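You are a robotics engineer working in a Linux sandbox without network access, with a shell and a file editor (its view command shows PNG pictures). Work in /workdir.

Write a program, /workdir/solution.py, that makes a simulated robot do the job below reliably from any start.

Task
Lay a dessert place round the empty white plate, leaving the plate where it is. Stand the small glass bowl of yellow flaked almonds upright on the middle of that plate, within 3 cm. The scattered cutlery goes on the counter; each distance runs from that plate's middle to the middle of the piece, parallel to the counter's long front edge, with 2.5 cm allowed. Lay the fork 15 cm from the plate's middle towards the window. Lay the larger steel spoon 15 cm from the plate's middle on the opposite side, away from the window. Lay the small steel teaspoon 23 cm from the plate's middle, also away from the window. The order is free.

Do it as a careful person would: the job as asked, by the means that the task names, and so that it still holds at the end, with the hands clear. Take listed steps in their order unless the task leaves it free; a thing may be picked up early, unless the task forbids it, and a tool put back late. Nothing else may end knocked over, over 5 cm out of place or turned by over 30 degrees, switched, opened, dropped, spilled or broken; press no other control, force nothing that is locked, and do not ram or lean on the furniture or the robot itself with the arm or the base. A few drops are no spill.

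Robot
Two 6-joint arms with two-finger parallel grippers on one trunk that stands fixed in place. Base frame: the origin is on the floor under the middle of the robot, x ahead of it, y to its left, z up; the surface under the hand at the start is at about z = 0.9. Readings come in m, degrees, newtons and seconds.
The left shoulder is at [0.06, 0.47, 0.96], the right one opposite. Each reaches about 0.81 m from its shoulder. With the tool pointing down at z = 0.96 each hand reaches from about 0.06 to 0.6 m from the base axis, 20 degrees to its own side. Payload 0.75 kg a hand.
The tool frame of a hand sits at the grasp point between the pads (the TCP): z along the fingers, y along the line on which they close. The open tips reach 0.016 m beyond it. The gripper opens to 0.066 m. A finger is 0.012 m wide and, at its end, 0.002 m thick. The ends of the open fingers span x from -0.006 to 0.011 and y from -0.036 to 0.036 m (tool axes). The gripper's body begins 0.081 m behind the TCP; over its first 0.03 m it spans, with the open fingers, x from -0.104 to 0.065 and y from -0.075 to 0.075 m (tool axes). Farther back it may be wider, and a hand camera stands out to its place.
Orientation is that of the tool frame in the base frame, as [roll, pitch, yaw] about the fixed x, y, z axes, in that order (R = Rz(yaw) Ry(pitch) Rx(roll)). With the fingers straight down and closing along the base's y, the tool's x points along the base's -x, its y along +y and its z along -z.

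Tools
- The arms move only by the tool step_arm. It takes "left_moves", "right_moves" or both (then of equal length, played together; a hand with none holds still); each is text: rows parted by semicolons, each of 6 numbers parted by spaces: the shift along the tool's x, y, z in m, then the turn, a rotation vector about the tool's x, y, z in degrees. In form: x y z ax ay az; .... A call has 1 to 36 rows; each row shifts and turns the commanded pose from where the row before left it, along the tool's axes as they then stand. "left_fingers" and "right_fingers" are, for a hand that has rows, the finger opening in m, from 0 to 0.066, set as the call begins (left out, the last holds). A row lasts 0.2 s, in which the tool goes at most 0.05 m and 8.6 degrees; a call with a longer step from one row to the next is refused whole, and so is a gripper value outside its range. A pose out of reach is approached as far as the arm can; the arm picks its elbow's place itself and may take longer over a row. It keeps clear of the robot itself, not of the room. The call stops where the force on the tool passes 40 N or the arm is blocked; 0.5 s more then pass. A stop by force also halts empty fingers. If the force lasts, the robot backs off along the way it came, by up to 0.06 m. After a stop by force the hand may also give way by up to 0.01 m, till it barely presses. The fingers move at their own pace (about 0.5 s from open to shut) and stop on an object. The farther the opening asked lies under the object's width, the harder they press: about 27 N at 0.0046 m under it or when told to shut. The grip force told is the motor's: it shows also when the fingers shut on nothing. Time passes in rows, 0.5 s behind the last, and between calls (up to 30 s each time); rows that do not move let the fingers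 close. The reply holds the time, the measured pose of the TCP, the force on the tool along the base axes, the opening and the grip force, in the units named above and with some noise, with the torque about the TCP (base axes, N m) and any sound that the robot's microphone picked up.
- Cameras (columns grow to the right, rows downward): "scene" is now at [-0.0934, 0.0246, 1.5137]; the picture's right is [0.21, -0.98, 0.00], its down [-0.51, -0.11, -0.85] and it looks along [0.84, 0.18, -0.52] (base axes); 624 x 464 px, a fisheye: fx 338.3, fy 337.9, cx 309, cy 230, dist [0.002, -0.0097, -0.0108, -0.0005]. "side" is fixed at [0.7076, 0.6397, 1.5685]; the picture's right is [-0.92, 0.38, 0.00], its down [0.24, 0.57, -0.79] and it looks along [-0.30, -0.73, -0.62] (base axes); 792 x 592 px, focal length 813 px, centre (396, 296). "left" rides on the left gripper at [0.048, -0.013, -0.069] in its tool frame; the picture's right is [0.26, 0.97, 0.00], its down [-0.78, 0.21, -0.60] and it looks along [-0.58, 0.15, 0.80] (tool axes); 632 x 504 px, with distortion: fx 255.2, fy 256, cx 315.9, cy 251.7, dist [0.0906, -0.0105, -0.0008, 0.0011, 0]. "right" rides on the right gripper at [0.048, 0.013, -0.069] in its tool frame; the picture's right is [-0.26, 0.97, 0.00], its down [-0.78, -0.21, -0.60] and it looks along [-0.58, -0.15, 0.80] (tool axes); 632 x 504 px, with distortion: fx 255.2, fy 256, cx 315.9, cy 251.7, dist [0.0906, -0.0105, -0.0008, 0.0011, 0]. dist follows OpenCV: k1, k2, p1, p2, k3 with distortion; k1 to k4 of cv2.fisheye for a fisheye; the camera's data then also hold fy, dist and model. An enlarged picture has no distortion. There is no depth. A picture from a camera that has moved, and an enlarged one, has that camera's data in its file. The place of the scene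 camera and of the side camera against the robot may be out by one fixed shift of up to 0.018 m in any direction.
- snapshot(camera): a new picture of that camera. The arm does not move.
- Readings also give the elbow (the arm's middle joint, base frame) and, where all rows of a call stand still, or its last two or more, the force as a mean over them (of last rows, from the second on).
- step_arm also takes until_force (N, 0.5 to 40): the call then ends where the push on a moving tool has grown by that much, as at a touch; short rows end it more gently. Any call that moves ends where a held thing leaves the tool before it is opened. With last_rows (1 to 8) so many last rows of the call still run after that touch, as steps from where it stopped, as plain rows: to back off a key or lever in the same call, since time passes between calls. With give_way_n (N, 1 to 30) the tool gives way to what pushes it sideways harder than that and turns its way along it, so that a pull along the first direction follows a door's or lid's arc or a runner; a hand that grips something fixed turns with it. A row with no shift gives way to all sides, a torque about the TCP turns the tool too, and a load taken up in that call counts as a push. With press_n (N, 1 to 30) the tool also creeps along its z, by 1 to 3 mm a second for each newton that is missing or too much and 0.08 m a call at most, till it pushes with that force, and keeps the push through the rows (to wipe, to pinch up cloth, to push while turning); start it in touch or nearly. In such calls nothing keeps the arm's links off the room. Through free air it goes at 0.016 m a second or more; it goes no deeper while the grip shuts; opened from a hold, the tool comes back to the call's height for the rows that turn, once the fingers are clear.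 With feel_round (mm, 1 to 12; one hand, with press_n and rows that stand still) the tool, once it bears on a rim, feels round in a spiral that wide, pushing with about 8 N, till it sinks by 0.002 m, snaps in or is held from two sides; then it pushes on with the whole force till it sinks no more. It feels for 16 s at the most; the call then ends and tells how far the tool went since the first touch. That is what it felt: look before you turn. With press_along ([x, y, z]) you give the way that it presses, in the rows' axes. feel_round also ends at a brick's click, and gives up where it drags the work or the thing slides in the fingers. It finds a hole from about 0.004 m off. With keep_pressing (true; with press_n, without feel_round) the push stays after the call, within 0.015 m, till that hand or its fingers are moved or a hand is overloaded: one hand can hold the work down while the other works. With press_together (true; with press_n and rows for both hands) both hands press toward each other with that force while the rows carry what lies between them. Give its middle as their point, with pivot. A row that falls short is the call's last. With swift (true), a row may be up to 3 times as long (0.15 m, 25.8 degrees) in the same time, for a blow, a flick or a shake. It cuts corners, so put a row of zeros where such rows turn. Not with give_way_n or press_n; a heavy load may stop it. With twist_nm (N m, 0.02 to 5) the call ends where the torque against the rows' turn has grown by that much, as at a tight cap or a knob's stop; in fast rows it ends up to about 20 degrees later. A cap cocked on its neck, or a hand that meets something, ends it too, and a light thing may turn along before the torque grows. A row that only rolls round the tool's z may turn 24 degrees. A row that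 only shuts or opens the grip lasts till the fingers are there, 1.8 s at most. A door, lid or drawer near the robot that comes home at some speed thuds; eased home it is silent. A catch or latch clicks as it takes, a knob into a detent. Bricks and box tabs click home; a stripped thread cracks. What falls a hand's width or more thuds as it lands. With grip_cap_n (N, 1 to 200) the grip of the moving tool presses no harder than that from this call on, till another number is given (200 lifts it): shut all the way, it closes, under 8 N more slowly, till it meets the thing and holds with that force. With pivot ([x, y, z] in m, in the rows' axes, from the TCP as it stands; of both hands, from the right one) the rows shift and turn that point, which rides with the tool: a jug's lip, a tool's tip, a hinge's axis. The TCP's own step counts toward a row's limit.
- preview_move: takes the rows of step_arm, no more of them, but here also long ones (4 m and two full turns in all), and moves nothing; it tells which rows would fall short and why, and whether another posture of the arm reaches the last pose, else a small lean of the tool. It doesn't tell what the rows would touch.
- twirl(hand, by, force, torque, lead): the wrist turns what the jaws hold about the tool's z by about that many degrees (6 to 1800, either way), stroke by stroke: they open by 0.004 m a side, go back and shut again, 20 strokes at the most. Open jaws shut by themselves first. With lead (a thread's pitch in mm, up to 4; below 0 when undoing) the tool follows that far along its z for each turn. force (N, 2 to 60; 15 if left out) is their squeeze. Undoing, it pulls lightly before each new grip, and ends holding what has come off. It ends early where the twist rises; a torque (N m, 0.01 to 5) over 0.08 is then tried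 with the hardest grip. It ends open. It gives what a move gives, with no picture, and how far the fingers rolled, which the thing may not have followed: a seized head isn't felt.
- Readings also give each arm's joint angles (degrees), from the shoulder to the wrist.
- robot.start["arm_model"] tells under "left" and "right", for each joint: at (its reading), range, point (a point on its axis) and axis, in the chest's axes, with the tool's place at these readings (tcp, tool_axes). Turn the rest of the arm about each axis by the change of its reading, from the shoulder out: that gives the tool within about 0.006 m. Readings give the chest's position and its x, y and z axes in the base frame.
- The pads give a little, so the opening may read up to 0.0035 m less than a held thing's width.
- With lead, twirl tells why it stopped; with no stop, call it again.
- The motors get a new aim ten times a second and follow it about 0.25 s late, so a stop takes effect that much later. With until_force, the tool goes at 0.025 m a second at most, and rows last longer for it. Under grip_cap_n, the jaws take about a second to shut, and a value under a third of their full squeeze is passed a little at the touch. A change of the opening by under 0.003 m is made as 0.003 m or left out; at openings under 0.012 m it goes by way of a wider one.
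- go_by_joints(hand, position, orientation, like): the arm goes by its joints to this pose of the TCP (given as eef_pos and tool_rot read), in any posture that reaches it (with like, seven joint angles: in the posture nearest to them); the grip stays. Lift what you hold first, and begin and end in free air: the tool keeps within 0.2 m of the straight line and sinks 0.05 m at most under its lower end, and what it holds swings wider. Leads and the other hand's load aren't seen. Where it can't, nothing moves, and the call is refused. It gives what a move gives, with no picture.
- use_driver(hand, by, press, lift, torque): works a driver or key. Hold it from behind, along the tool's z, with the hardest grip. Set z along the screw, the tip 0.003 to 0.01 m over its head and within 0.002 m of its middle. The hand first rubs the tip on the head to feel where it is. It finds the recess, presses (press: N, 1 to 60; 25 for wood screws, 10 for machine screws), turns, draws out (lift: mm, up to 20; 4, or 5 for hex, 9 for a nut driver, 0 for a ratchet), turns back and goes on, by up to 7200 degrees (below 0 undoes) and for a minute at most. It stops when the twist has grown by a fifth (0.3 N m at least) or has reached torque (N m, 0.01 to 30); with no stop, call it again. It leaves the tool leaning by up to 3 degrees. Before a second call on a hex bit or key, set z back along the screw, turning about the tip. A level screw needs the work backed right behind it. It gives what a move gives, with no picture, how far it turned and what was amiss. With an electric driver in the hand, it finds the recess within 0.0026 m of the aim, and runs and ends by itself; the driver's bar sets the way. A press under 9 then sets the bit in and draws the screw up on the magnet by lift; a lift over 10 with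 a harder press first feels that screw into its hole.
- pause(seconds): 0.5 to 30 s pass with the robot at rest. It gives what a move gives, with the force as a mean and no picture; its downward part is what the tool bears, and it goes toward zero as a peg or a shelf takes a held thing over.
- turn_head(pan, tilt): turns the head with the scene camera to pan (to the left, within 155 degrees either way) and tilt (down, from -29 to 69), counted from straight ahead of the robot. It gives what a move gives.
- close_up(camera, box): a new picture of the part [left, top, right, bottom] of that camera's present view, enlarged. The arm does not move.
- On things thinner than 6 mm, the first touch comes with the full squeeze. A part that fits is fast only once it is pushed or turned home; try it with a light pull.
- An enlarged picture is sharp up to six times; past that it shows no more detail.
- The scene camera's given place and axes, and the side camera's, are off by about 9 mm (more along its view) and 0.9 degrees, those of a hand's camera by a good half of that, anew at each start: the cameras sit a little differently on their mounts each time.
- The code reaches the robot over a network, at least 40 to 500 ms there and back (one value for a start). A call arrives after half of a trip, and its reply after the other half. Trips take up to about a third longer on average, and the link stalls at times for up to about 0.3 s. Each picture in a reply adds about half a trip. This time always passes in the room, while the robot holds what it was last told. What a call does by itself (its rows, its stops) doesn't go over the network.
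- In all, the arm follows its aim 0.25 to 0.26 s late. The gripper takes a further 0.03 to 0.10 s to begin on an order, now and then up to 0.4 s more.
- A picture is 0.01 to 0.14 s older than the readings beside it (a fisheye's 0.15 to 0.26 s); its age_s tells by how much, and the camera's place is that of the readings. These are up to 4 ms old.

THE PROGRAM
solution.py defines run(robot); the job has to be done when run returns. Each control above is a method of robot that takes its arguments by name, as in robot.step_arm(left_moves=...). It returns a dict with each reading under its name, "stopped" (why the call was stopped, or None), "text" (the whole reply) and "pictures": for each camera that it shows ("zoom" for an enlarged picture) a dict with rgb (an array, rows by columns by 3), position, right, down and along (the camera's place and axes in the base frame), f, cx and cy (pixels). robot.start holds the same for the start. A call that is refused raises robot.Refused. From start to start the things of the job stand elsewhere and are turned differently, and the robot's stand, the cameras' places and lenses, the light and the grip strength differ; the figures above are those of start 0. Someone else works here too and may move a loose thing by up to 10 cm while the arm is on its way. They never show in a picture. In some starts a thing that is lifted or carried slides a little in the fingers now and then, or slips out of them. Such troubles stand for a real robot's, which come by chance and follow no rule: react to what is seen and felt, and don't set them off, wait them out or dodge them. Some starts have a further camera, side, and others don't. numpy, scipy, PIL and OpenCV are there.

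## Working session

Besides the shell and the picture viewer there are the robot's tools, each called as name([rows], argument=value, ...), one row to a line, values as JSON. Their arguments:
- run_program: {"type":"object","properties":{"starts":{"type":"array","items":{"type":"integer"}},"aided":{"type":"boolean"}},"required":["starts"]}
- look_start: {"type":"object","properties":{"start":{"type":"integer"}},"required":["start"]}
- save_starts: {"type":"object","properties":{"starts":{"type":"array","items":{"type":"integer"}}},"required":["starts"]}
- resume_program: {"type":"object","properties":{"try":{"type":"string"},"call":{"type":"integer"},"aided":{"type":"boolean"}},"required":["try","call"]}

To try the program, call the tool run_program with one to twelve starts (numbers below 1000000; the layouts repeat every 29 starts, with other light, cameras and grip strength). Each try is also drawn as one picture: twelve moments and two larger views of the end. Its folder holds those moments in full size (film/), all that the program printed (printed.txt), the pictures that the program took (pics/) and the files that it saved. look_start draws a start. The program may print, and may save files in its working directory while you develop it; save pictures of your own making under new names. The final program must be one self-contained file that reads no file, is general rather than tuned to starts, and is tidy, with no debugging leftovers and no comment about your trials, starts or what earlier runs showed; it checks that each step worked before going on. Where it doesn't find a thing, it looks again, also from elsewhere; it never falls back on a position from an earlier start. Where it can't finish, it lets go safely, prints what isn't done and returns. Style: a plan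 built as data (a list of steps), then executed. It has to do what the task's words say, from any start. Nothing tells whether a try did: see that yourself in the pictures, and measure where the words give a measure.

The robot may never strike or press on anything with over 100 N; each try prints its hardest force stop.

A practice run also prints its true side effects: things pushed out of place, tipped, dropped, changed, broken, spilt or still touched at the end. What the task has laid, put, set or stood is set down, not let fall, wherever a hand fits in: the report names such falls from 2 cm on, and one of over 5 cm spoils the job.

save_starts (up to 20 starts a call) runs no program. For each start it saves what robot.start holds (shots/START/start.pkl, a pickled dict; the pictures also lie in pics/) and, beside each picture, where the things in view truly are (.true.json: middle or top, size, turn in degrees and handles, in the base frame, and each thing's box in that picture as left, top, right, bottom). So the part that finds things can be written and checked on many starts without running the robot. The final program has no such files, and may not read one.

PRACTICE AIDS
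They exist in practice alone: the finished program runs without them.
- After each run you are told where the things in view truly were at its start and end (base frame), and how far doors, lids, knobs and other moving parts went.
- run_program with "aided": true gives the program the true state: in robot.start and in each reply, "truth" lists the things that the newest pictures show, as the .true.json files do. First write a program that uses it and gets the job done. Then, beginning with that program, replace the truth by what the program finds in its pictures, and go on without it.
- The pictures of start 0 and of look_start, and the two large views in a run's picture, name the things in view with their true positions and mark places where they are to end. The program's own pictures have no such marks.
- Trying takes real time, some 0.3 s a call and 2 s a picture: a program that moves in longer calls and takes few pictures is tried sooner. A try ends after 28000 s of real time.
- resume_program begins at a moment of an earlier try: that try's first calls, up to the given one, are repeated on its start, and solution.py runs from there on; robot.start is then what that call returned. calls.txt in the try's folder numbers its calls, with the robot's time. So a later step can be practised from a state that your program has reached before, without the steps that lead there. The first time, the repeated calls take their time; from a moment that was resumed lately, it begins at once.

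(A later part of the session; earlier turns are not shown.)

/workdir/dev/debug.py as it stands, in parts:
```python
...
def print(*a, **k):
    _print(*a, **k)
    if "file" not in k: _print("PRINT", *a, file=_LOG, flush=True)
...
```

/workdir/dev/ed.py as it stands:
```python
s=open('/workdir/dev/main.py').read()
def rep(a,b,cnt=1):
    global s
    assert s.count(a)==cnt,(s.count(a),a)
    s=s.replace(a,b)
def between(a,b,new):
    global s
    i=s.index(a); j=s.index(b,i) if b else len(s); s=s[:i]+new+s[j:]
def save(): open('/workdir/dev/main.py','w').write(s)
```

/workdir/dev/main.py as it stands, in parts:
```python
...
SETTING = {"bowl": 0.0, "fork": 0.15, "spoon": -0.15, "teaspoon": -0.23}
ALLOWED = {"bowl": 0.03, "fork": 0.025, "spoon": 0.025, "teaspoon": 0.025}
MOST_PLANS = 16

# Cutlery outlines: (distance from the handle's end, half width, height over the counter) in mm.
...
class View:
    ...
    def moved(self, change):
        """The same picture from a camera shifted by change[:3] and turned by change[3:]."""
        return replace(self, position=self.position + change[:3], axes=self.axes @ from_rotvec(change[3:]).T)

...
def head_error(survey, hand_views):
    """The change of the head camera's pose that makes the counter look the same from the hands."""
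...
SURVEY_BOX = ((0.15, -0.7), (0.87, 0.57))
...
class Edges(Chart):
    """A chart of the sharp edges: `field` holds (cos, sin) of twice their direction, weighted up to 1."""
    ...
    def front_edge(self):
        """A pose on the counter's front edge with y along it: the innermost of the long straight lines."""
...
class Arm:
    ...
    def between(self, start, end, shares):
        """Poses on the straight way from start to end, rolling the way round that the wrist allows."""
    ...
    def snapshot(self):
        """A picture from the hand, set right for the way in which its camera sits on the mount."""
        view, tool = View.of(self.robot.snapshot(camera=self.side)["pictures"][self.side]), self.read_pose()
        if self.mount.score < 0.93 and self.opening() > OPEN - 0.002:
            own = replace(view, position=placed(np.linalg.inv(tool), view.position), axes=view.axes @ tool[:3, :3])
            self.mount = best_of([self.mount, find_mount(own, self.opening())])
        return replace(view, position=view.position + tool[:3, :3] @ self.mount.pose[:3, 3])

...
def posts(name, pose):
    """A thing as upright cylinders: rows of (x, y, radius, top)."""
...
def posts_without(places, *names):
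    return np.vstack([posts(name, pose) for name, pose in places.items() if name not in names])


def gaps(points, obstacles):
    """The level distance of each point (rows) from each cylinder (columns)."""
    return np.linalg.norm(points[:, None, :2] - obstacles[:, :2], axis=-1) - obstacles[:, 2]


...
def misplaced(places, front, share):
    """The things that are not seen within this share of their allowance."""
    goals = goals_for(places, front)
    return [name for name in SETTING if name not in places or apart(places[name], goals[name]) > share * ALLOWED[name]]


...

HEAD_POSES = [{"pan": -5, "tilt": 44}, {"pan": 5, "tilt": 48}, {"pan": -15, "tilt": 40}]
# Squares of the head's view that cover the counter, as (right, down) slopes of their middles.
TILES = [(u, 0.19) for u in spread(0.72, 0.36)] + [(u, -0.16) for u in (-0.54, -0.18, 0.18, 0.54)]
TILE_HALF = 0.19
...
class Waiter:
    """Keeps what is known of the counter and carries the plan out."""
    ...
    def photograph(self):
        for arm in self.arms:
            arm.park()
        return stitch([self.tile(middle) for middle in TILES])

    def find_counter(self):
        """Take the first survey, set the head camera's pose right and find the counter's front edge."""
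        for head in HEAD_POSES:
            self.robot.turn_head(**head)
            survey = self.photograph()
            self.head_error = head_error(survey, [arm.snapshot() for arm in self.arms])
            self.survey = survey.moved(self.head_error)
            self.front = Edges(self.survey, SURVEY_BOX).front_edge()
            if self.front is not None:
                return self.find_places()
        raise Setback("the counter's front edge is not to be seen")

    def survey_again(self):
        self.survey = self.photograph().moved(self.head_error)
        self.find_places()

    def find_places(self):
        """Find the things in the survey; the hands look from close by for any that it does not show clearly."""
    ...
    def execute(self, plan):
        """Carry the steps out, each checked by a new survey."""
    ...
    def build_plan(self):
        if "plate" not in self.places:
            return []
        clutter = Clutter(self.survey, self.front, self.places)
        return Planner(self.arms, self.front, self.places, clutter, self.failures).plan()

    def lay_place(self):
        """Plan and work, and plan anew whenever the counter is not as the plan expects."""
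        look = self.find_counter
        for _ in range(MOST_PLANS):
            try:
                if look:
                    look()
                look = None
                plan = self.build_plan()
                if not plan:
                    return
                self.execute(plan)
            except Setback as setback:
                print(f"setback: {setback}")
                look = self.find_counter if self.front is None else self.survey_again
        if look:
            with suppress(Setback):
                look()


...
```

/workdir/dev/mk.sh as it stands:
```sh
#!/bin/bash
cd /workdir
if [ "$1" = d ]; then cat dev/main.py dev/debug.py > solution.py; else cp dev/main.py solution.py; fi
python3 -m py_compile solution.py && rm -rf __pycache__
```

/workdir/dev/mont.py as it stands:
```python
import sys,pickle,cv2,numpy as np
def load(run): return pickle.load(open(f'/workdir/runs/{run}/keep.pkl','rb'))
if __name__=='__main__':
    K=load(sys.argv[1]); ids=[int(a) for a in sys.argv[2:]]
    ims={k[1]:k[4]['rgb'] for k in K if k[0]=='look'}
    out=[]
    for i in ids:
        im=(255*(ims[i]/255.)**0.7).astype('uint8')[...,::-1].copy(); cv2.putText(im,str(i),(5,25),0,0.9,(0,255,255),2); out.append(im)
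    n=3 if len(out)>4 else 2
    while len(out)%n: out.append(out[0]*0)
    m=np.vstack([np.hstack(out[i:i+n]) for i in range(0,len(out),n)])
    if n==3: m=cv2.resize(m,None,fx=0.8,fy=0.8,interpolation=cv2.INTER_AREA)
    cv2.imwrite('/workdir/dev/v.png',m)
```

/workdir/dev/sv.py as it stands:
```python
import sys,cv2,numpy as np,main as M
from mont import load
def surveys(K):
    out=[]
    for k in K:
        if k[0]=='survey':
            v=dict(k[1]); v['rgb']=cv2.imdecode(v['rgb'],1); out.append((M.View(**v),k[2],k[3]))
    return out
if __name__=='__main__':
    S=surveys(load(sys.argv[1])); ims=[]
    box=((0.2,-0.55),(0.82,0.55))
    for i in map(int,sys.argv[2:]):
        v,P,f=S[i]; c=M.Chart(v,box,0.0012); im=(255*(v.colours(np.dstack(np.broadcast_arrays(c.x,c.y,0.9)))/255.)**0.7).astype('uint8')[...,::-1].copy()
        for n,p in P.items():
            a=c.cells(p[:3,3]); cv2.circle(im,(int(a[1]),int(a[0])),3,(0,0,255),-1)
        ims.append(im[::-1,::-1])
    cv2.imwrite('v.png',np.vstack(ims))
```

run_program(starts=[78,80,83,92,95,96], aided=true)

```text
start 78: the program ran to its end; ended at 460 s after 331 calls; force stops 0; side effects: none; picture: runs/025_start78/film.png
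truly, at the start (base frame, m): smoked glass bowl middle [0.689, -0.309, 0.926], turned -90.0 degrees; side plate middle [0.584, -0.058, 0.91], turned -90.0 degrees; fork middle [0.282, 0.157, 0.911], turned -75.0 degrees; kitchen counter top [0.685, -0.5, 0.9], turned -90.0 degrees; spoon middle [0.296, -0.162, 0.909], turned 70.0 degrees; teaspoon middle [0.539, -0.402, 0.907], turned -30.0 degrees; banana middle [0.65, 0.52, 0.919], turned 0.0 degrees; saffron box lid middle [0.697, -0.399, 0.93], turned -92.0 degrees; saffron box middle [0.696, -0.398, 0.925], turned -92.0 degrees; top counter drawer middle [0.482, -0.5, 0.771], slid to 0.0 (shut 0.0, open 0.475); food tub lid middle [0.77, 0.375, 0.97], turned -90.0 degrees; grape middle [0.728, -0.362, 0.927], turned -90.0 degrees; food tub middle [0.77, 0.375, 0.935], turned -90.0 degrees; fluted glass bowl middle [0.658, -0.544, 0.928], turned -90.0 degrees; window handle middle [0.524, 0.678, 1.447], turned to 0.0 degrees (shut 0.0, open 90.0); grape middle [0.735, -0.384, 0.933], turned -90.0 degrees
truly, at the end (base frame, m): smoked glass bowl middle [0.593, -0.059, 0.933], turned -58.0 degrees; side plate middle [0.583, -0.059, 0.91], turned -89.0 degrees; fork middle [0.586, 0.091, 0.911], turned 1.0 degrees; kitchen counter top [0.685, -0.5, 0.9], turned -90.0 degrees; spoon middle [0.583, -0.209, 0.909], turned -1.0 degrees; teaspoon middle [0.585, -0.288, 0.907], turned 2.0 degrees; top counter drawer middle [0.482, -0.5, 0.771], slid to 0.0 (shut 0.0, open 0.475); window handle middle [0.524, 0.678, 1.447], turned to 0.0 degrees (shut 0.0, open 90.0)
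truly, parts that move: top counter drawer slides from 0 (shut) to 475 (open) mm: 0 at the start, 0 to 0 on the way, 0 at the end; window handle turns from 0 (shut) to 90 (open) degrees: 0 at the start, 0 to 0 on the way, 0 at the end; baking cupboard door turns from 0 (shut) to 108 (open) degrees: 0 at the start, 0 to 0 on the way, 0 at the end
bowl: right hand, to x 0.587, y -0.057
FAULT at 0.084 height 0.94
setback: fault
bowl: right hand, to x 0.586, y -0.058
fork: left hand, to x 0.587, y 0.092
setback: the fork is not where it was
fork: left hand, to x 0.587, y 0.092
setback: the left arm stopped: stopped in row 2 (left hand): the held thing left the tool; the commanded pose is now the measured one
fork: left hand, to x 0.587, y 0.092
spoon: right hand, to x 0.586, y -0.208
teaspoon: right hand, to x 0.585, y -0.288
done: the place is laid

start 80: the program ran to its end; ended at 444 s after 295 calls; force stops 0; side effects: none; picture: runs/025_start80/film.png
truly, at the start (base frame, m): smoked glass bowl middle [0.689, -0.208, 0.926], turned -90.0 degrees; side plate middle [0.532, -0.041, 0.91], turned -90.0 degrees; fork middle [0.275, 0.066, 0.911], turned -75.0 degrees; kitchen counter top [0.685, -0.4, 0.9], turned -90.0 degrees; spoon middle [0.307, -0.195, 0.909], turned 70.0 degrees; teaspoon middle [0.477, -0.387, 0.907], turned -30.0 degrees
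truly, at the end (base frame, m): smoked glass bowl middle [0.542, -0.048, 0.933], turned -65.0 degrees; side plate middle [0.532, -0.041, 0.91], turned -90.0 degrees; fork middle [0.53, 0.108, 0.911], turned 1.0 degrees; kitchen counter top [0.685, -0.4, 0.9], turned -90.0 degrees; spoon middle [0.533, -0.191, 0.909], turned -1.0 degrees; teaspoon middle [0.534, -0.271, 0.907], turned 0.0 degrees; top counter drawer middle [0.482, -0.4, 0.771], slid to 0.0 (shut 0.0, open 0.475); fluted glass bowl middle [0.659, -0.443, 0.928], turned -90.0 degrees
truly, parts that move: top counter drawer slides from 0 (shut) to 475 (open) mm: 0 at the start, 0 to 0 on the way, 0 at the end; baking cupboard door turns from 0 (shut) to 108 (open) degrees: 0 at the start, 0 to 0 on the way, 0 at the end; second counter drawer slides from 0 (shut) to 475 (open) mm: 0 at the start, 0 to 0 on the way, 0 at the end
bowl: right hand, to x 0.532, y -0.042
FAULT at 0.08 height 0.936
setback: fault
bowl: right hand, to x 0.532, y -0.043
setback: the bowl is not where it was
bowl: right hand, to x 0.532, y -0.043
fork: left hand, to x 0.532, y 0.107
spoon: right hand, to x 0.533, y -0.193
teaspoon: right hand, to x 0.533, y -0.273
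done: the place is laid

start 83: the program ran to its end; ended at 505 s after 350 calls; force stops 0; side effects: none; picture: runs/025_start83/film.png
truly, at the start (base frame, m): smoked glass bowl middle [0.689, -0.308, 0.926], turned -90.0 degrees; side plate middle [0.579, 0.079, 0.91], turned -90.0 degrees; fork middle [0.313, 0.159, 0.911], turned -75.0 degrees; kitchen counter top [0.685, -0.5, 0.9], turned -90.0 degrees; spoon middle [0.338, -0.165, 0.909], turned 70.0 degrees; teaspoon middle [0.459, -0.344, 0.907], turned -30.0 degrees; whisk middle [0.575, -0.83, 0.927], turned 86.0 degrees; wooden spoon middle [0.517, -1.07, 0.908], turned 92.0 degrees; fluted glass bowl middle [0.7, -0.675, 0.928], turned -83.0 degrees
truly, at the end (base frame, m): smoked glass bowl middle [0.585, 0.076, 0.933], turned -43.0 degrees; side plate middle [0.579, 0.079, 0.91], turned -90.0 degrees; fork middle [0.581, 0.228, 0.911], turned 1.0 degrees; kitchen counter top [0.685, -0.5, 0.9], turned -90.0 degrees; spoon middle [0.584, -0.067, 0.909], turned 0.0 degrees; teaspoon middle [0.58, -0.149, 0.907], turned 1.0 degrees; window handle middle [0.524, 0.679, 1.447], turned to 0.0 degrees (shut 0.0, open 90.0); top counter drawer middle [0.482, -0.5, 0.771], slid to 0.0 (shut 0.0, open 0.475); banana middle [0.65, 0.52, 0.919], turned 0.0 degrees
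truly, parts that move: window handle turns from 0 (shut) to 90 (open) degrees: 0 at the start, 0 to 0 on the way, 0 at the end; top counter drawer slides from 0 (shut) to 475 (open) mm: 0 at the start, 0 to 0 on the way, 0 at the end; baking cupboard door turns from 0 (shut) to 108 (open) degrees: 0 at the start, 0 to 0 on the way, 0 at the end; second counter drawer slides from 0 (shut) to 475 (open) mm: 0 at the start, 0 to 0 on the way, 0 at the end
bowl: right hand, to x 0.410, y -0.000
bowl: left hand, to x 0.585, y 0.077
FAULT at 0.038 height 0.935
setback: fault
bowl: left hand, to x 0.584, y 0.077
fork: left hand, to x 0.585, y 0.227
setback: the fork is not where it was
fork: left hand, to x 0.585, y 0.227
teaspoon: right hand, to x 0.584, y -0.153
spoon: right hand, to x 0.584, y -0.073
done: the place is laid

start 92: the program ran to its end; ended at 413 s after 328 calls; force stops 0; side effects: none; picture: runs/025_start92/film.png
truly, at the start (base frame, m): smoked glass bowl middle [0.689, -0.209, 0.926], turned -90.0 degrees; side plate middle [0.502, 0.113, 0.91], turned -90.0 degrees; fork middle [0.346, 0.16, 0.911], turned -75.0 degrees; kitchen counter top [0.685, -0.4, 0.9], turned -90.0 degrees; spoon middle [0.463, -0.116, 0.909], turned 70.0 degrees; teaspoon middle [0.427, -0.294, 0.907], turned -30.0 degrees; whisk middle [0.575, -0.73, 0.927], turned 86.0 degrees; wooden spoon middle [0.517, -0.97, 0.908], turned 92.0 degrees; fluted glass bowl middle [0.7, -0.575, 0.928], turned -83.0 degrees
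truly, at the end (base frame, m): smoked glass bowl middle [0.505, 0.112, 0.933], turned 13.0 degrees; side plate middle [0.503, 0.114, 0.91], turned -90.0 degrees; fork middle [0.504, 0.263, 0.911], turned 0.0 degrees; kitchen counter top [0.685, -0.4, 0.9], turned -90.0 degrees; spoon middle [0.505, -0.035, 0.909], turned -1.0 degrees; teaspoon middle [0.502, -0.117, 0.907], turned 1.0 degrees; top counter drawer middle [0.482, -0.4, 0.771], slid to 0.0 (shut 0.0, open 0.475); fluted glass bowl middle [0.659, -0.444, 0.928], turned -90.0 degrees
truly, parts that move: top counter drawer slides from 0 (shut) to 475 (open) mm: 0 at the start, 0 to 0 on the way, 0 at the end; baking cupboard door turns from 0 (shut) to 108 (open) degrees: 0 at the start, 0 to 0 on the way, 0 at the end; second counter drawer slides from 0 (shut) to 475 (open) mm: 0 at the start, 0 to 0 on the way, 0 at the end
bowl: right hand, to x 0.340, y -0.070
bowl: left hand, to x 0.501, y 0.111
FAULT at 0.126 height 0.948
setback: fault
bowl: left hand, to x 0.502, y 0.112
fork: left hand, to x 0.502, y 0.262
spoon: right hand, to x 0.503, y -0.038
teaspoon: right hand, to x 0.503, y -0.118
done: the place is laid

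start 95: the program ran to its end; ended at 395 s after 332 calls; force stops 0; side effects: none; picture: runs/025_start95/film.png
truly, at the start (base frame, m): smoked glass bowl middle [0.689, -0.209, 0.926], turned -90.0 degrees; side plate middle [0.567, 0.083, 0.91], turned -90.0 degrees; fork middle [0.365, 0.269, 0.911], turned -75.0 degrees; kitchen counter top [0.685, -0.4, 0.9], turned -90.0 degrees; spoon middle [0.374, -0.234, 0.909], turned 70.0 degrees; teaspoon middle [0.524, -0.235, 0.907], turned -30.0 degrees; whisk middle [0.575, -0.73, 0.927], turned 86.0 degrees; wooden spoon middle [0.517, -0.97, 0.908], turned 92.0 degrees
truly, at the end (base frame, m): smoked glass bowl middle [0.57, 0.079, 0.933], turned -99.0 degrees; side plate middle [0.567, 0.083, 0.91], turned -90.0 degrees; fork middle [0.568, 0.232, 0.911], turned 0.0 degrees; kitchen counter top [0.685, -0.4, 0.9], turned -90.0 degrees; spoon middle [0.574, -0.068, 0.909], turned 0.0 degrees; teaspoon middle [0.57, -0.146, 0.907], turned 2.0 degrees; top counter drawer middle [0.482, -0.4, 0.771], slid to 0.0 (shut 0.0, open 0.475); fluted glass bowl middle [0.659, -0.444, 0.928], turned -90.0 degrees
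truly, parts that move: top counter drawer slides from 0 (shut) to 475 (open) mm: 0 at the start, 0 to 0 on the way, 0 at the end; baking cupboard door turns from 0 (shut) to 108 (open) degrees: 0 at the start, 0 to 0 on the way, 0 at the end; second counter drawer slides from 0 (shut) to 475 (open) mm: 0 at the start, 0 to 0 on the way, 0 at the end
bowl: right hand, to x 0.410, y -0.000
bowl: left hand, to x 0.573, y 0.086
FAULT at 0.055 height 0.941
setback: fault
bowl: left hand, to x 0.572, y 0.086
fork: left hand, to x 0.572, y 0.236
spoon: right hand, to x 0.573, y -0.064
teaspoon: right hand, to x 0.573, y -0.144
done: the place is laid

start 96: the program ran to its end; ended at 551 s after 433 calls; force stops 0; side effects: none; picture: runs/025_start96/film.png
truly, at the start (base frame, m): smoked glass bowl middle [0.689, -0.308, 0.926], turned -90.0 degrees; side plate middle [0.563, 0.063, 0.91], turned -90.0 degrees; fork middle [0.343, 0.036, 0.911], turned -75.0 degrees; kitchen counter top [0.685, -0.5, 0.9], turned -90.0 degrees; spoon middle [0.306, -0.18, 0.909], turned 70.0 degrees; teaspoon middle [0.494, -0.477, 0.907], turned -30.0 degrees
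truly, at the end (base frame, m): smoked glass bowl middle [0.576, 0.053, 0.933], turned -52.0 degrees; side plate middle [0.564, 0.064, 0.91], turned -90.0 degrees; fork middle [0.563, 0.214, 0.911], turned 0.0 degrees; kitchen counter top [0.685, -0.5, 0.9], turned -90.0 degrees; spoon middle [0.567, -0.084, 0.909], turned -3.0 degrees; teaspoon middle [0.565, -0.164, 0.907], turned -1.0 degrees; window handle middle [0.524, 0.679, 1.447], turned to 0.0 degrees (shut 0.0, open 90.0); top counter drawer middle [0.482, -0.5, 0.771], slid to 0.0 (shut 0.0, open 0.475)
truly, parts that move: top counter drawer slides from 0 (shut) to 475 (open) mm: 0 at the start, 0 to 0 on the way, 0 at the end; baking cupboard door turns from 0 (shut) to 108 (open) degrees: 0 at the start, 0 to 0 on the way, 0 at the end; window handle turns from 0 (shut) to 90 (open) degrees: 0 at the start, 0 to 0 on the way, 0 at the end
fork: left hand, to x 0.561, y 0.215
bowl: right hand, to x 0.410, y -0.035
bowl: left hand, to x 0.561, y 0.065
setback: the left arm stopped: stopped in row 2 (left hand): the held thing left the tool; the commanded pose is now the measured one
bowl: left hand, to x 0.561, y 0.065
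FAULT at 0.04 height 0.937
setback: fault
bowl: left hand, to x 0.562, y 0.065
spoon: right hand, to x 0.561, y -0.084
teaspoon: right hand, to x 0.561, y -0.164
setback: the right arm stopped: stopped in row 2 (right hand): the held thing left the tool; the commanded pose is now the measured one
teaspoon: right hand, to x 0.561, y -0.164
done: the place is laid
```

```bash
cd /workdir; dev/mk.sh d; cd dev; grep -E "PRINT|SURVEY|NEAR bowl" ../runs/025_start80/log.txt | sed "s/'//g; s/\.0,/,/g" | cut -c1-150 | head -16; cat > t54.py <<'E'
# overlap of carried cutlery with the plate, from recorded runs
import glob,numpy as np,main as M,collections
from mont import load
rows=[]
for d in sorted(glob.glob('/workdir/runs/02[024]_*/keep.pkl')):
    run=d.split('/')[-2]; K=load(run); places=None; near=None; rel=None; ov=[]
    for k in K:
        if k[0]=='survey': places=k[2]
        if k[0]=='near': near=k
        if k[0]=='cmd' and k[2].startswith('grip<take'):
            rel=np.linalg.inv(k[5])@near[4]; t0=k[8]; ov=[]
        if k[0]=='cmd' and 'carry' in k[2] and rel is not None and near[2]!='bowl':
            p=M.posts(near[2],k[5]@rel); g=np.linalg.norm(p[:,:2]-places['plate'][:2,3],axis=1)
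            others=M.posts_without(places,near[2],'plate')
            ov.append((k[8]-t0,(g<0.1).mean(),(M.gaps(p,others)-p[:,2:3]).min()))
        if k[0]=='cmd' and k[2].startswith('release') and ov:
            o=np.array(ov); 
            if o[:,1].max()>0 or o[:,2].min()<0: print(run,near[2],'plate share %.2f'%o[:,1].max(),'t',o[o[:,1]>0,0].round(),'over others t',o[o[:,2]<0,0].round())
            rows.append(1); ov=[]; rel=None
print(len(rows))
E
python t54.py
```

```text
SURVEY {plate: [532, -42, 900, 0], bowl: [688, -210, 900, 0], fork: [273, 63, 900, -75], spoon: [306, -195, 900, 70], teaspoon: [475, -388, 900, -30]}
PRINT bowl: right hand, to x 0.532, y -0.042
   NEAR bowl (array([ 0.2, -0.8,  0. ]), 0, rock, 0)
   NEAR bowl (array([-0.8, -0.7,  0. ]), 0, rock, 0)
   NEAR bowl (array([-0.8,  0.2,  0. ]), 0, rock, 0)
PRINT FAULT at 0.08 height 0.936
PRINT setback: fault
SURVEY {plate: [532, -43, 900, 0], bowl: [562, -83, 907, 0], fork: [273, 64, 900, -75], spoon: [306, -195, 900, 70], teaspoon: [475, -388, 900, -30]}
PRINT bowl: right hand, to x 0.532, y -0.043
   NEAR bowl (array([ 9.2, -8.8,  0. ]), 0, rock, 0)
   NEAR bowl (array([-3.8, -5.8,  0. ]), 0, rock, 0)
   NEAR bowl None
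PRINT setback: the bowl is not where it was
SURVEY {plate: [532, -43, 900, 0], bowl: [562, -83, 907, 0], fork: [273, 64, 900, -75], spoon: [306, -195, 900, 70], teaspoon: [476, -388, 900, -30]}
PRINT bowl: right hand, to x 0.532, y -0.043
   NEAR bowl (array([11.2, -4.8,  0. ]), 0, rock, 0)
020_start69 spoon plate share 0.14 t [ 8.  9. 10.] over others t []
020_start72 fork plate share 0.29 t [7. 8. 9.] over others t []
020_start75 fork plate share 0.43 t [10. 11. 13. 14.] over others t []
024_start89 fork plate share 0.07 t [7. 8.] over others t []
024_start91 teaspoon plate share 0.00 t [] over others t [10. 10. 12. 13. 14. 15. 16.]
024_start91 spoon plate share 0.00 t [] over others t [6. 7. 8.]
100
```

```bash
cd /workdir/dev; cp main.py main_024.py; cat > e3.py <<'E'
from ed import *
rep("MOST_PLANS = 16\n","")
rep('''HEAD_POSES = [{"pan": -5, "tilt": 44}, {"pan": 5, "tilt": 48}, {"pan": -15, "tilt": 40}]
''','''HEAD_POSES = [{"pan": -5, "tilt": 44}, {"pan": 5, "tilt": 48}, {"pan": -15, "tilt": 40}]
MOST_PLANS = 12       # from one pose of the head
''')
between('    def find_counter(self):','    def survey_again(self):','''    def find_counter(self):
        """Take a first survey, set the head camera's pose right and find the counter's front edge."""
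        survey = self.photograph()
        self.head_error = head_error(survey, [arm.snapshot() for arm in self.arms])
        self.survey = survey.moved(self.head_error)
        self.front = Edges(self.survey, SURVEY_BOX).front_edge()
        if self.front is not None:
            self.find_places()

''')
between('    def lay_place(self):',None,'''    def lay_place(self, head):
        """Plan and work with the head in this pose, and plan anew whenever the counter is not as expected."""
        self.robot.turn_head(**head)
        self.front, self.places, look = None, {}, self.find_counter
        for _ in range(MOST_PLANS):
            try:
                if look:
                    look()
                look = None
                plan = self.build_plan()
                if not plan:
                    return
                self.execute(plan)
            except Setback as setback:
                print(f"setback: {setback}")
                look = self.find_counter if self.front is None else self.survey_again
        if look:
            with suppress(Setback):
                look()

    def undone(self):
        return misplaced(self.places, self.front, 1.0) if "plate" in self.places else list(SETTING)


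def run(robot):
    waiter = Waiter(robot)
    for head in HEAD_POSES:
        try:
            waiter.lay_place(head)
        except robot.Refused as refusal:
            print(f"refused: {refusal}")
        if not waiter.undone():
            print("done: the place is laid")
            return
    print(f"not done, as not seen in place: {', '.join(waiter.undone())}")
''')
save()
E
python e3.py; cat > fault2.py <<'E'

# ---- fault injection (dev only): the plate is not found from the first one or two head poses
_HEAD = [0, 0]
_lp = Waiter.lay_place
def _lp2(self, head):
    _HEAD[0] += 1; _HEAD[1] = 1 + int(round(10000 * self.robot.start["right_eef_pos"][0])) % 2
    print("HEAD", head); return _lp(self, head)
Waiter.lay_place = _lp2
_fp = find_plate
def find_plate(view, box):
    return None if _HEAD[0] <= _HEAD[1] else _fp(view, box)
E
cd ..; cat dev/main.py dev/debug.py dev/fault2.py > solution.py; python -m py_compile solution.py; rm -rf __pycache__
```

```text
(no output)
```

run_program(starts=[76,82,89,90], aided=true)

```text
start 76: the program ran to its end; ended at 602 s after 360 calls; force stops 0; side effects: none; picture: runs/026_start76/film.png
truly, at the start (base frame, m): smoked glass bowl middle [0.689, -0.308, 0.926], turned -90.0 degrees; side plate middle [0.546, 0.047, 0.91], turned -90.0 degrees; fork middle [0.281, 0.174, 0.911], turned -75.0 degrees; kitchen counter top [0.685, -0.5, 0.9], turned -90.0 degrees; spoon middle [0.284, -0.181, 0.909], turned 70.0 degrees; teaspoon middle [0.502, -0.436, 0.907], turned -30.0 degrees; whisk middle [0.575, -0.83, 0.927], turned 86.0 degrees; wooden spoon middle [0.517, -1.07, 0.908], turned 92.0 degrees
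truly, at the end (base frame, m): smoked glass bowl middle [0.556, 0.056, 0.933], turned -23.0 degrees; side plate middle [0.546, 0.047, 0.91], turned -90.0 degrees; fork middle [0.281, 0.174, 0.911], turned -75.0 degrees; kitchen counter top [0.685, -0.5, 0.9], turned -90.0 degrees; spoon middle [0.551, -0.101, 0.909], turned 0.0 degrees; teaspoon middle [0.549, -0.182, 0.907], turned 1.0 degrees; window handle middle [0.524, 0.679, 1.447], turned to 0.0 degrees (shut 0.0, open 90.0); top counter drawer middle [0.482, -0.5, 0.771], slid to 0.0 (shut 0.0, open 0.475)
truly, parts that move: window handle turns from 0 (shut) to 90 (open) degrees: 0 at the start, 0 to 0 on the way, 0 at the end; top counter drawer slides from 0 (shut) to 475 (open) mm: 0 at the start, 0 to 0 on the way, 0 at the end; second counter drawer slides from 0 (shut) to 475 (open) mm: 0 at the start, 0 to 0 on the way, 0 at the end
HEAD {'pan': -5, 'tilt': 44}
HEAD {'pan': 5, 'tilt': 48}
HEAD {'pan': -15, 'tilt': 40}
spoon: right hand, to x 0.551, y -0.103
teaspoon: right hand, to x 0.551, y -0.183
setback: the teaspoon is not where it was
teaspoon: right hand, to x 0.551, y -0.183
bowl: right hand, to x 0.551, y 0.047
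not done, as not seen in place: fork

start 82: the program ran to its end; ended at 381 s after 273 calls; force stops 0; side effects: none; picture: runs/026_start82/film.png
truly, at the start (base frame, m): smoked glass bowl middle [0.689, -0.309, 0.926], turned -90.0 degrees; side plate middle [0.568, -0.06, 0.91], turned -90.0 degrees; fork middle [0.336, 0.095, 0.911], turned -75.0 degrees; kitchen counter top [0.685, -0.5, 0.9], turned -90.0 degrees; spoon middle [0.287, -0.173, 0.909], turned 70.0 degrees; teaspoon middle [0.355, -0.452, 0.907], turned -30.0 degrees
truly, at the end (base frame, m): smoked glass bowl middle [0.58, -0.055, 0.933], turned -60.0 degrees; side plate middle [0.568, -0.06, 0.91], turned -90.0 degrees; fork middle [0.57, 0.089, 0.911], turned 0.0 degrees; kitchen counter top [0.685, -0.5, 0.9], turned -90.0 degrees; spoon middle [0.57, -0.207, 0.909], turned 0.0 degrees; teaspoon middle [0.569, -0.287, 0.907], turned 1.0 degrees; top counter drawer middle [0.482, -0.5, 0.771], slid to 0.0 (shut 0.0, open 0.475); window handle middle [0.524, 0.678, 1.447], turned to 0.0 degrees (shut 0.0, open 90.0)
truly, parts that move: window handle turns from 0 (shut) to 90 (open) degrees: 0 at the start, 0 to 0 on the way, 0 at the end; top counter drawer slides from 0 (shut) to 475 (open) mm: 0 at the start, 0 to 0 on the way, 0 at the end; baking cupboard door turns from 0 (shut) to 108 (open) degrees: 0 at the start, 0 to 0 on the way, 0 at the end; second counter drawer slides from 0 (shut) to 475 (open) mm: 0 at the start, 0 to 0 on the way, 0 at the end
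HEAD {'pan': -5, 'tilt': 44}
HEAD {'pan': 5, 'tilt': 48}
bowl: right hand, to x 0.570, y -0.061
fork: left hand, to x 0.571, y 0.089
spoon: right hand, to x 0.569, y -0.211
teaspoon: right hand, to x 0.568, y -0.291
done: the place is laid

start 89: the program ran to its end; ended at 468 s after 382 calls; force stops 0; side effects: none; picture: runs/026_start89/film.png
truly, at the start (base frame, m): smoked glass bowl middle [0.739, -0.259, 0.926], turned -90.0 degrees; side plate middle [0.593, 0.067, 0.91], turned -90.0 degrees; fork middle [0.372, 0.167, 0.911], turned -75.0 degrees; kitchen counter top [0.735, -0.45, 0.9], turned -90.0 degrees; spoon middle [0.358, -0.195, 0.909], turned 70.0 degrees; teaspoon middle [0.512, -0.312, 0.907], turned -30.0 degrees; whisk middle [0.625, -0.78, 0.927], turned 86.0 degrees; wooden spoon middle [0.567, -1.02, 0.908], turned 92.0 degrees
truly, at the end (base frame, m): smoked glass bowl middle [0.601, 0.061, 0.933], turned -62.0 degrees; side plate middle [0.593, 0.067, 0.91], turned -90.0 degrees; fork middle [0.594, 0.217, 0.911], turned 0.0 degrees; kitchen counter top [0.735, -0.45, 0.9], turned -90.0 degrees; spoon middle [0.59, -0.078, 0.909], turned 2.0 degrees; teaspoon middle [0.598, -0.164, 0.907], turned -4.0 degrees
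truly, parts that move: top counter drawer slides from 0 (shut) to 475 (open) mm: 0 at the start, 0 to 0 on the way, 0 at the end; baking cupboard door turns from 0 (shut) to 108 (open) degrees: 0 at the start, 0 to 0 on the way, 0 at the end; second counter drawer slides from 0 (shut) to 475 (open) mm: 0 at the start, 0 to 0 on the way, 0 at the end
HEAD {'pan': -5, 'tilt': 44}
HEAD {'pan': 5, 'tilt': 48}
bowl: right hand, to x 0.340, y -0.000
bowl: left hand, to x 0.593, y 0.065
fork: left hand, to x 0.594, y 0.215
spoon: right hand, to x 0.593, y -0.085
teaspoon: right hand, to x 0.592, y -0.165
setback: the teaspoon is not where it was
teaspoon: right hand, to x 0.592, y -0.165
done: the place is laid

start 90: the program ran to its end; ended at 619 s after 396 calls; force stops 0; side effects: none; picture: runs/026_start90/film.png
truly, at the start (base frame, m): smoked glass bowl middle [0.689, -0.108, 0.926], turned -90.0 degrees; side plate middle [0.548, 0.263, 0.91], turned -90.0 degrees; fork middle [0.354, 0.292, 0.911], turned -75.0 degrees; kitchen counter top [0.685, -0.3, 0.9], turned -90.0 degrees; spoon middle [0.317, 0.036, 0.909], turned 70.0 degrees; teaspoon middle [0.497, -0.237, 0.907], turned -30.0 degrees; whisk middle [0.575, -0.63, 0.927], turned 86.0 degrees; wooden spoon middle [0.517, -0.87, 0.908], turned 92.0 degrees; hob heat dial middle [0.669, -0.88, 0.937], turned to 210.0 degrees (shut 210.0, open 0.0); fluted glass bowl middle [0.7, -0.475, 0.928], turned -83.0 degrees
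truly, at the end (base frame, m): smoked glass bowl middle [0.55, 0.263, 0.933], turned -50.0 degrees; side plate middle [0.548, 0.263, 0.91], turned -90.0 degrees; fork middle [0.549, 0.415, 0.911], turned 1.0 degrees; kitchen counter top [0.685, -0.3, 0.9], turned -90.0 degrees; spoon middle [0.55, 0.107, 0.909], turned 0.0 degrees; teaspoon middle [0.551, 0.026, 0.907], turned -1.0 degrees; whisk middle [0.575, -0.63, 0.927], turned 86.0 degrees
truly, parts that move: hob heat dial turns from 210 (shut) to 0 (open) degrees: 210 at the start, 210 to 210 on the way, 210 at the end; top counter drawer slides from 0 (shut) to 475 (open) mm: 0 at the start, 0 to 0 on the way, 0 at the end; baking cupboard door turns from 0 (shut) to 108 (open) degrees: 0 at the start, 0 to 0 on the way, 0 at the end; second counter drawer slides from 0 (shut) to 475 (open) mm: 0 at the start, 0 to 0 on the way, 0 at the end
HEAD {'pan': -5, 'tilt': 44}
HEAD {'pan': 5, 'tilt': 48}
fork: left hand, to x 0.551, y 0.415
spoon: left hand, to x 0.550, y 0.115
teaspoon: right hand, to x 0.410, y -0.105
teaspoon: left hand, to x 0.550, y 0.035
bowl: right hand, to x 0.375, y 0.140
bowl: left hand, to x 0.550, y 0.265
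done: the place is laid
```

```bash
cd /workdir; dev/mk.sh d; cd dev; grep -E "PRINT|SURVEY|LOOK.*find_places" ../runs/026_start76/log.txt | sed "s/'//g; s/\.0,/,/g" | cut -c1-170 | head -48; echo; grep -E "PRINT|SURVEY|LOOK.*find_places" ../runs/024_start90/log.txt | sed "s/'//g; s/\.0,/,/g" | cut -c1-170; python sv.py 026_start76 0 2
```

```text
PRINT HEAD {pan: -5, tilt: 44}
   LOOK #3 find_places<find_counter<lay_place<run n178 shift [4.6 3.  2.4] turn [0.1 0.5 5.2] true [ 239.   302.8 1082.6]  0.8s
   LOOK #4 find_places<find_counter<lay_place<run n216 shift [4.5 1.2 1.7] turn [0.3 0.7 5.2] true [ 438.9  298.8 1062.4]  0.6s
   LOOK #5 find_places<find_counter<lay_place<run n144 shift [4.2 1.6 2.5] turn [-0.2  1.   5.2] true [ 425.8   78.5 1072.8]  0.5s
   LOOK #6 find_places<find_counter<lay_place<run n163 shift [5.1 2.3 3.9] turn [0.1 0.2 5.3] true [ 245.9   56.9 1060.3]  0.6s
   LOOK #7 find_places<find_counter<lay_place<run n189 shift [ 2.3 -0.5  5. ] turn [-0.5 -1.  -7.5] true [ 241.1 -439.9 1077.9]  0.6s
   LOOK #8 find_places<find_counter<lay_place<run n198 shift [ 1.9 -1.1  2.8] turn [-0.6 -0.7 -7.5] true [ 477.5 -440.1 1067.6]  0.6s
   LOOK #9 find_places<find_counter<lay_place<run n192 shift [2.4 0.9 2. ] turn [-0.4 -1.  -7.6] true [ 483.9 -190.5 1064.5]  0.6s
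   LOOK #10 find_places<find_counter<lay_place<run n184 shift [2.4 2.9 3.4] turn [-0.2 -1.3 -7.4] true [ 241.2 -184.9 1065.5]  0.6s
SURVEY {bowl: [692, -311, 900, 0], fork: [284, 171, 900, -76], spoon: [287, -180, 900, 70], teaspoon: [504, -438, 900, -31]}
PRINT HEAD {pan: 5, tilt: 48}
   LOOK #13 find_places<find_counter<lay_place<run n182 shift [4.8 3.8 3.3] turn [0.2 0.6 5.2] true [ 244.4  301.1 1083.3]  0.6s
   LOOK #14 find_places<find_counter<lay_place<run n219 shift [4.7 2.  2.3] turn [0.2 0.5 5.3] true [ 438.9  297.1 1065.3]  0.6s
   LOOK #15 find_places<find_counter<lay_place<run n142 shift [4.8 2.3 2.6] turn [-0.1  0.9  5.2] true [ 428.1   80.  1066.9]  0.5s
   LOOK #16 find_places<find_counter<lay_place<run n169 shift [4.3 2.  3.8] turn [0.2 0.2 5.3] true [ 241.4   55.3 1062.9]  0.5s
   LOOK #17 find_places<find_counter<lay_place<run n144 shift [ 1.7 -0.4  4. ] turn [-0.6 -1.  -7.5] true [ 245.1 -443.3 1073.3]  0.6s
   LOOK #18 find_places<find_counter<lay_place<run n151 shift [ 1.  -0.3  2.3] turn [-0.5 -0.9 -7.5] true [ 476.8 -439.2 1066. ]  0.6s
   LOOK #19 find_places<find_counter<lay_place<run n194 shift [2.3 1.3 2.6] turn [-0.3 -1.1 -7.7] true [ 484.3 -192.4 1065.8]  0.6s
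   LOOK #20 find_places<find_counter<lay_place<run n186 shift [2.2 3.4 3. ] turn [-0.2 -1.3 -7.4] true [ 241.  -180.7 1064.8]  0.6s
SURVEY {bowl: [692, -311, 900, 0], fork: [284, 172, 900, -76], spoon: [287, -179, 900, 70], teaspoon: [504, -438, 900, -30]}
PRINT HEAD {pan: -15, tilt: 40}
   LOOK #23 find_places<find_counter<lay_place<run n85 shift [4.9 2.8 2. ] turn [0.2 0.6 5.3] true [ 243.8  302.5 1079.4]  0.6s
   LOOK #24 find_places<find_counter<lay_place<run n189 shift [3.9 1.2 1.6] turn [0.2 0.6 5.3] true [ 435.7  294.2 1065.7]  0.6s
   LOOK #25 find_places<find_counter<lay_place<run n144 shift [4.3 2.5 2.2] turn [-0.3  1.   5.2] true [ 427.2   81.5 1071.8]  0.5s
   LOOK #26 find_places<find_counter<lay_place<run n128 shift [5.3 2.6 4. ] turn [0.1 0.5 5.2] true [ 243.1   55.8 1058.7]  0.5s
   LOOK #27 find_places<find_counter<lay_place<run n203 shift [ 2.2 -0.5  4.8] turn [-0.7 -0.9 -7.5] true [ 244.4 -442.8 1072. ]  0.6s
   LOOK #28 find_places<find_counter<lay_place<run n203 shift [ 1.9 -0.7  2.8] turn [-0.6 -0.9 -7.5] true [ 475.8 -439.8 1068.7]  0.6s
   LOOK #29 find_places<find_counter<lay_place<run n198 shift [1.8 1.1 2.1] turn [-0.4 -1.1 -7.5] true [ 482.7 -188.8 1064.3]  0.6s
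   LOOK #30 find_places<find_counter<lay_place<run n186 shift [2.5 3.1 3.5] turn [-0.2 -1.2 -7.3] true [ 241.7 -186.4 1066.7]  0.5s
SURVEY {plate: [551, 47, 900, 0], bowl: [692, -311, 900, 0], spoon: [287, -179, 900, 71], teaspoon: [505, -438, 900, -30]}
PRINT spoon: right hand, to x 0.551, y -0.103
   LOOK #36 find_places<survey_again<execute<lay_place n85 shift [5.  2.8 1.8] turn [0.2 0.5 5.3] true [ 242.9  300.3 1079.3]  0.5s
   LOOK #37 find_places<survey_again<execute<lay_place n186 shift [4.4 1.2 1.4] turn [0.2 0.7 5.2] true [ 438.1  296.8 1063.6]  0.5s
   LOOK #38 find_places<survey_again<execute<lay_place n143 shift [4.1 2.4 2.2] turn [-0.3  1.1  5.2] true [ 426.5   81.2 1074.2]  0.5s
   LOOK #39 find_places<survey_again<execute<lay_place n126 shift [5.4 2.8 4.1] turn [0.2 0.5 5.2] true [ 241.5   55.8 1060.1]  0.5s
   LOOK #40 find_places<survey_again<execute<lay_place n201 shift [ 2.5 -0.3  5.1] turn [-0.6 -0.9 -7.5] true [ 241.2 -441.1 1079.9]  0.5s
   LOOK #41 find_places<survey_again<execute<lay_place n204 shift [ 2.  -0.5  2.8] turn [-0.5 -0.9 -7.4] true [ 476.3 -441.9 1067.6]  0.6s
   LOOK #42 find_places<survey_again<execute<lay_place n192 shift [1.8 1.1 1.8] turn [-0.4 -1.1 -7.5] true [ 486.2 -189.9 1063.9]  0.5s
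   LOOK #43 find_places<survey_again<execute<lay_place n192 shift [2.4 3.1 3.5] turn [-0.2 -1.3 -7.3] true [ 240.6 -183.1 1065.6]  0.5s
SURVEY {plate: [551, 47, 900, 0], bowl: [692, -311, 900, 0], spoon: [555, -101, 900, 0], teaspoon: [505, -438, 900, -30]}
PRINT teaspoon: right hand, to x 0.551, y -0.183
PRINT setback: the teaspoon is not where it was
   LOOK #47 find_places<survey_again<lay_place<run n84 shift [5.1 2.7 2.1] turn [0.2 0.6 5.3] true [ 241.5  299.8 1080.9]  0.5s
   LOOK #48 find_places<survey_again<lay_place<run n186 shift [4.1 1.1 1.3] turn [0.3 0.7 5.3] true [ 438.8  297.5 1062.8]  0.5s
   LOOK #49 find_places<survey_again<lay_place<run n137 shift [4.  2.4 2.1] turn [-0.3  1.   5.2] true [ 425.7   81.4 1072.7]  0.5s
   LOOK #50 find_places<survey_again<lay_place<run n119 shift [5.7 2.7 4.1] turn [0.1 0.5 5.2] true [ 243.4   55.9 1058.9]  0.6s
   LOOK #51 find_places<survey_again<lay_place<run n206 shift [ 2.4 -0.5  4.9] turn [-0.5 -0.9 -7.5] true [ 239.3 -444.2 1080.5]  0.6s
   LOOK #52 find_places<survey_again<lay_place<run n206 shift [ 2.1 -0.6  3.1] turn [-0.6 -0.9 -7.5] true [ 473.3 -439.1 1069.3]  0.6s

SURVEY {plate: [550, 264, 900, 0], bowl: [687, -108, 900, 0], fork: [356, 289, 900, -75], spoon: [317, 40, 900, 70], teaspoon: [496, -235, 900, -31]}
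PRINT fork: left hand, to x 0.551, y 0.414
PRINT setback: the fork is not where it was
SURVEY {plate: [550, 264, 900, 0], bowl: [687, -108, 900, 0], fork: [298, 288, 900, -73], spoon: [317, 40, 900, 70], teaspoon: [495, -234, 900, -31]}
PRINT fork: left hand, to x 0.551, y 0.414
SURVEY {plate: [550, 264, 900, 0], bowl: [687, -108, 900, 0], fork: [551, 415, 900, 0], spoon: [317, 40, 900, 70], teaspoon: [496, -234, 900, -31]}
PRINT spoon: left hand, to x 0.550, y 0.114
SURVEY {plate: [550, 264, 900, 0], bowl: [687, -108, 900, 0], fork: [551, 415, 900, 0], spoon: [549, 109, 901, -3, -17], teaspoon: [496, -235, 900, -31]}
PRINT teaspoon: right hand, to x 0.410, y -0.105
SURVEY {plate: [550, 264, 900, 0], bowl: [687, -108, 900, 0], fork: [550, 415, 900, 0], spoon: [549, 109, 901, -3, -17], teaspoon: [410, -106, 900, -60]}
PRINT teaspoon: left hand, to x 0.549, y 0.034
SURVEY {plate: [550, 264, 900, 0], bowl: [687, -108, 900, 0], fork: [550, 415, 900, 0], spoon: [549, 109, 901, -3, -17], teaspoon: [549, 32, 900, 0, -17]}
PRINT bowl: right hand, to x 0.375, y 0.140
SURVEY {plate: [550, 264, 900, 0], bowl: [387, 147, 900, 0], fork: [550, 415, 900, 0], spoon: [549, 109, 901, -3, -17], teaspoon: [549, 32, 900, 0, -17]}
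PRINT bowl: left hand, to x 0.550, y 0.264
SURVEY {plate: [550, 264, 900, 0], bowl: [548, 265, 907, 0], fork: [550, 415, 900, 0], spoon: [549, 109, 901, -3, -17], teaspoon: [549, 32, 900, 1, -17]}
PRINT done: the place is laid
```

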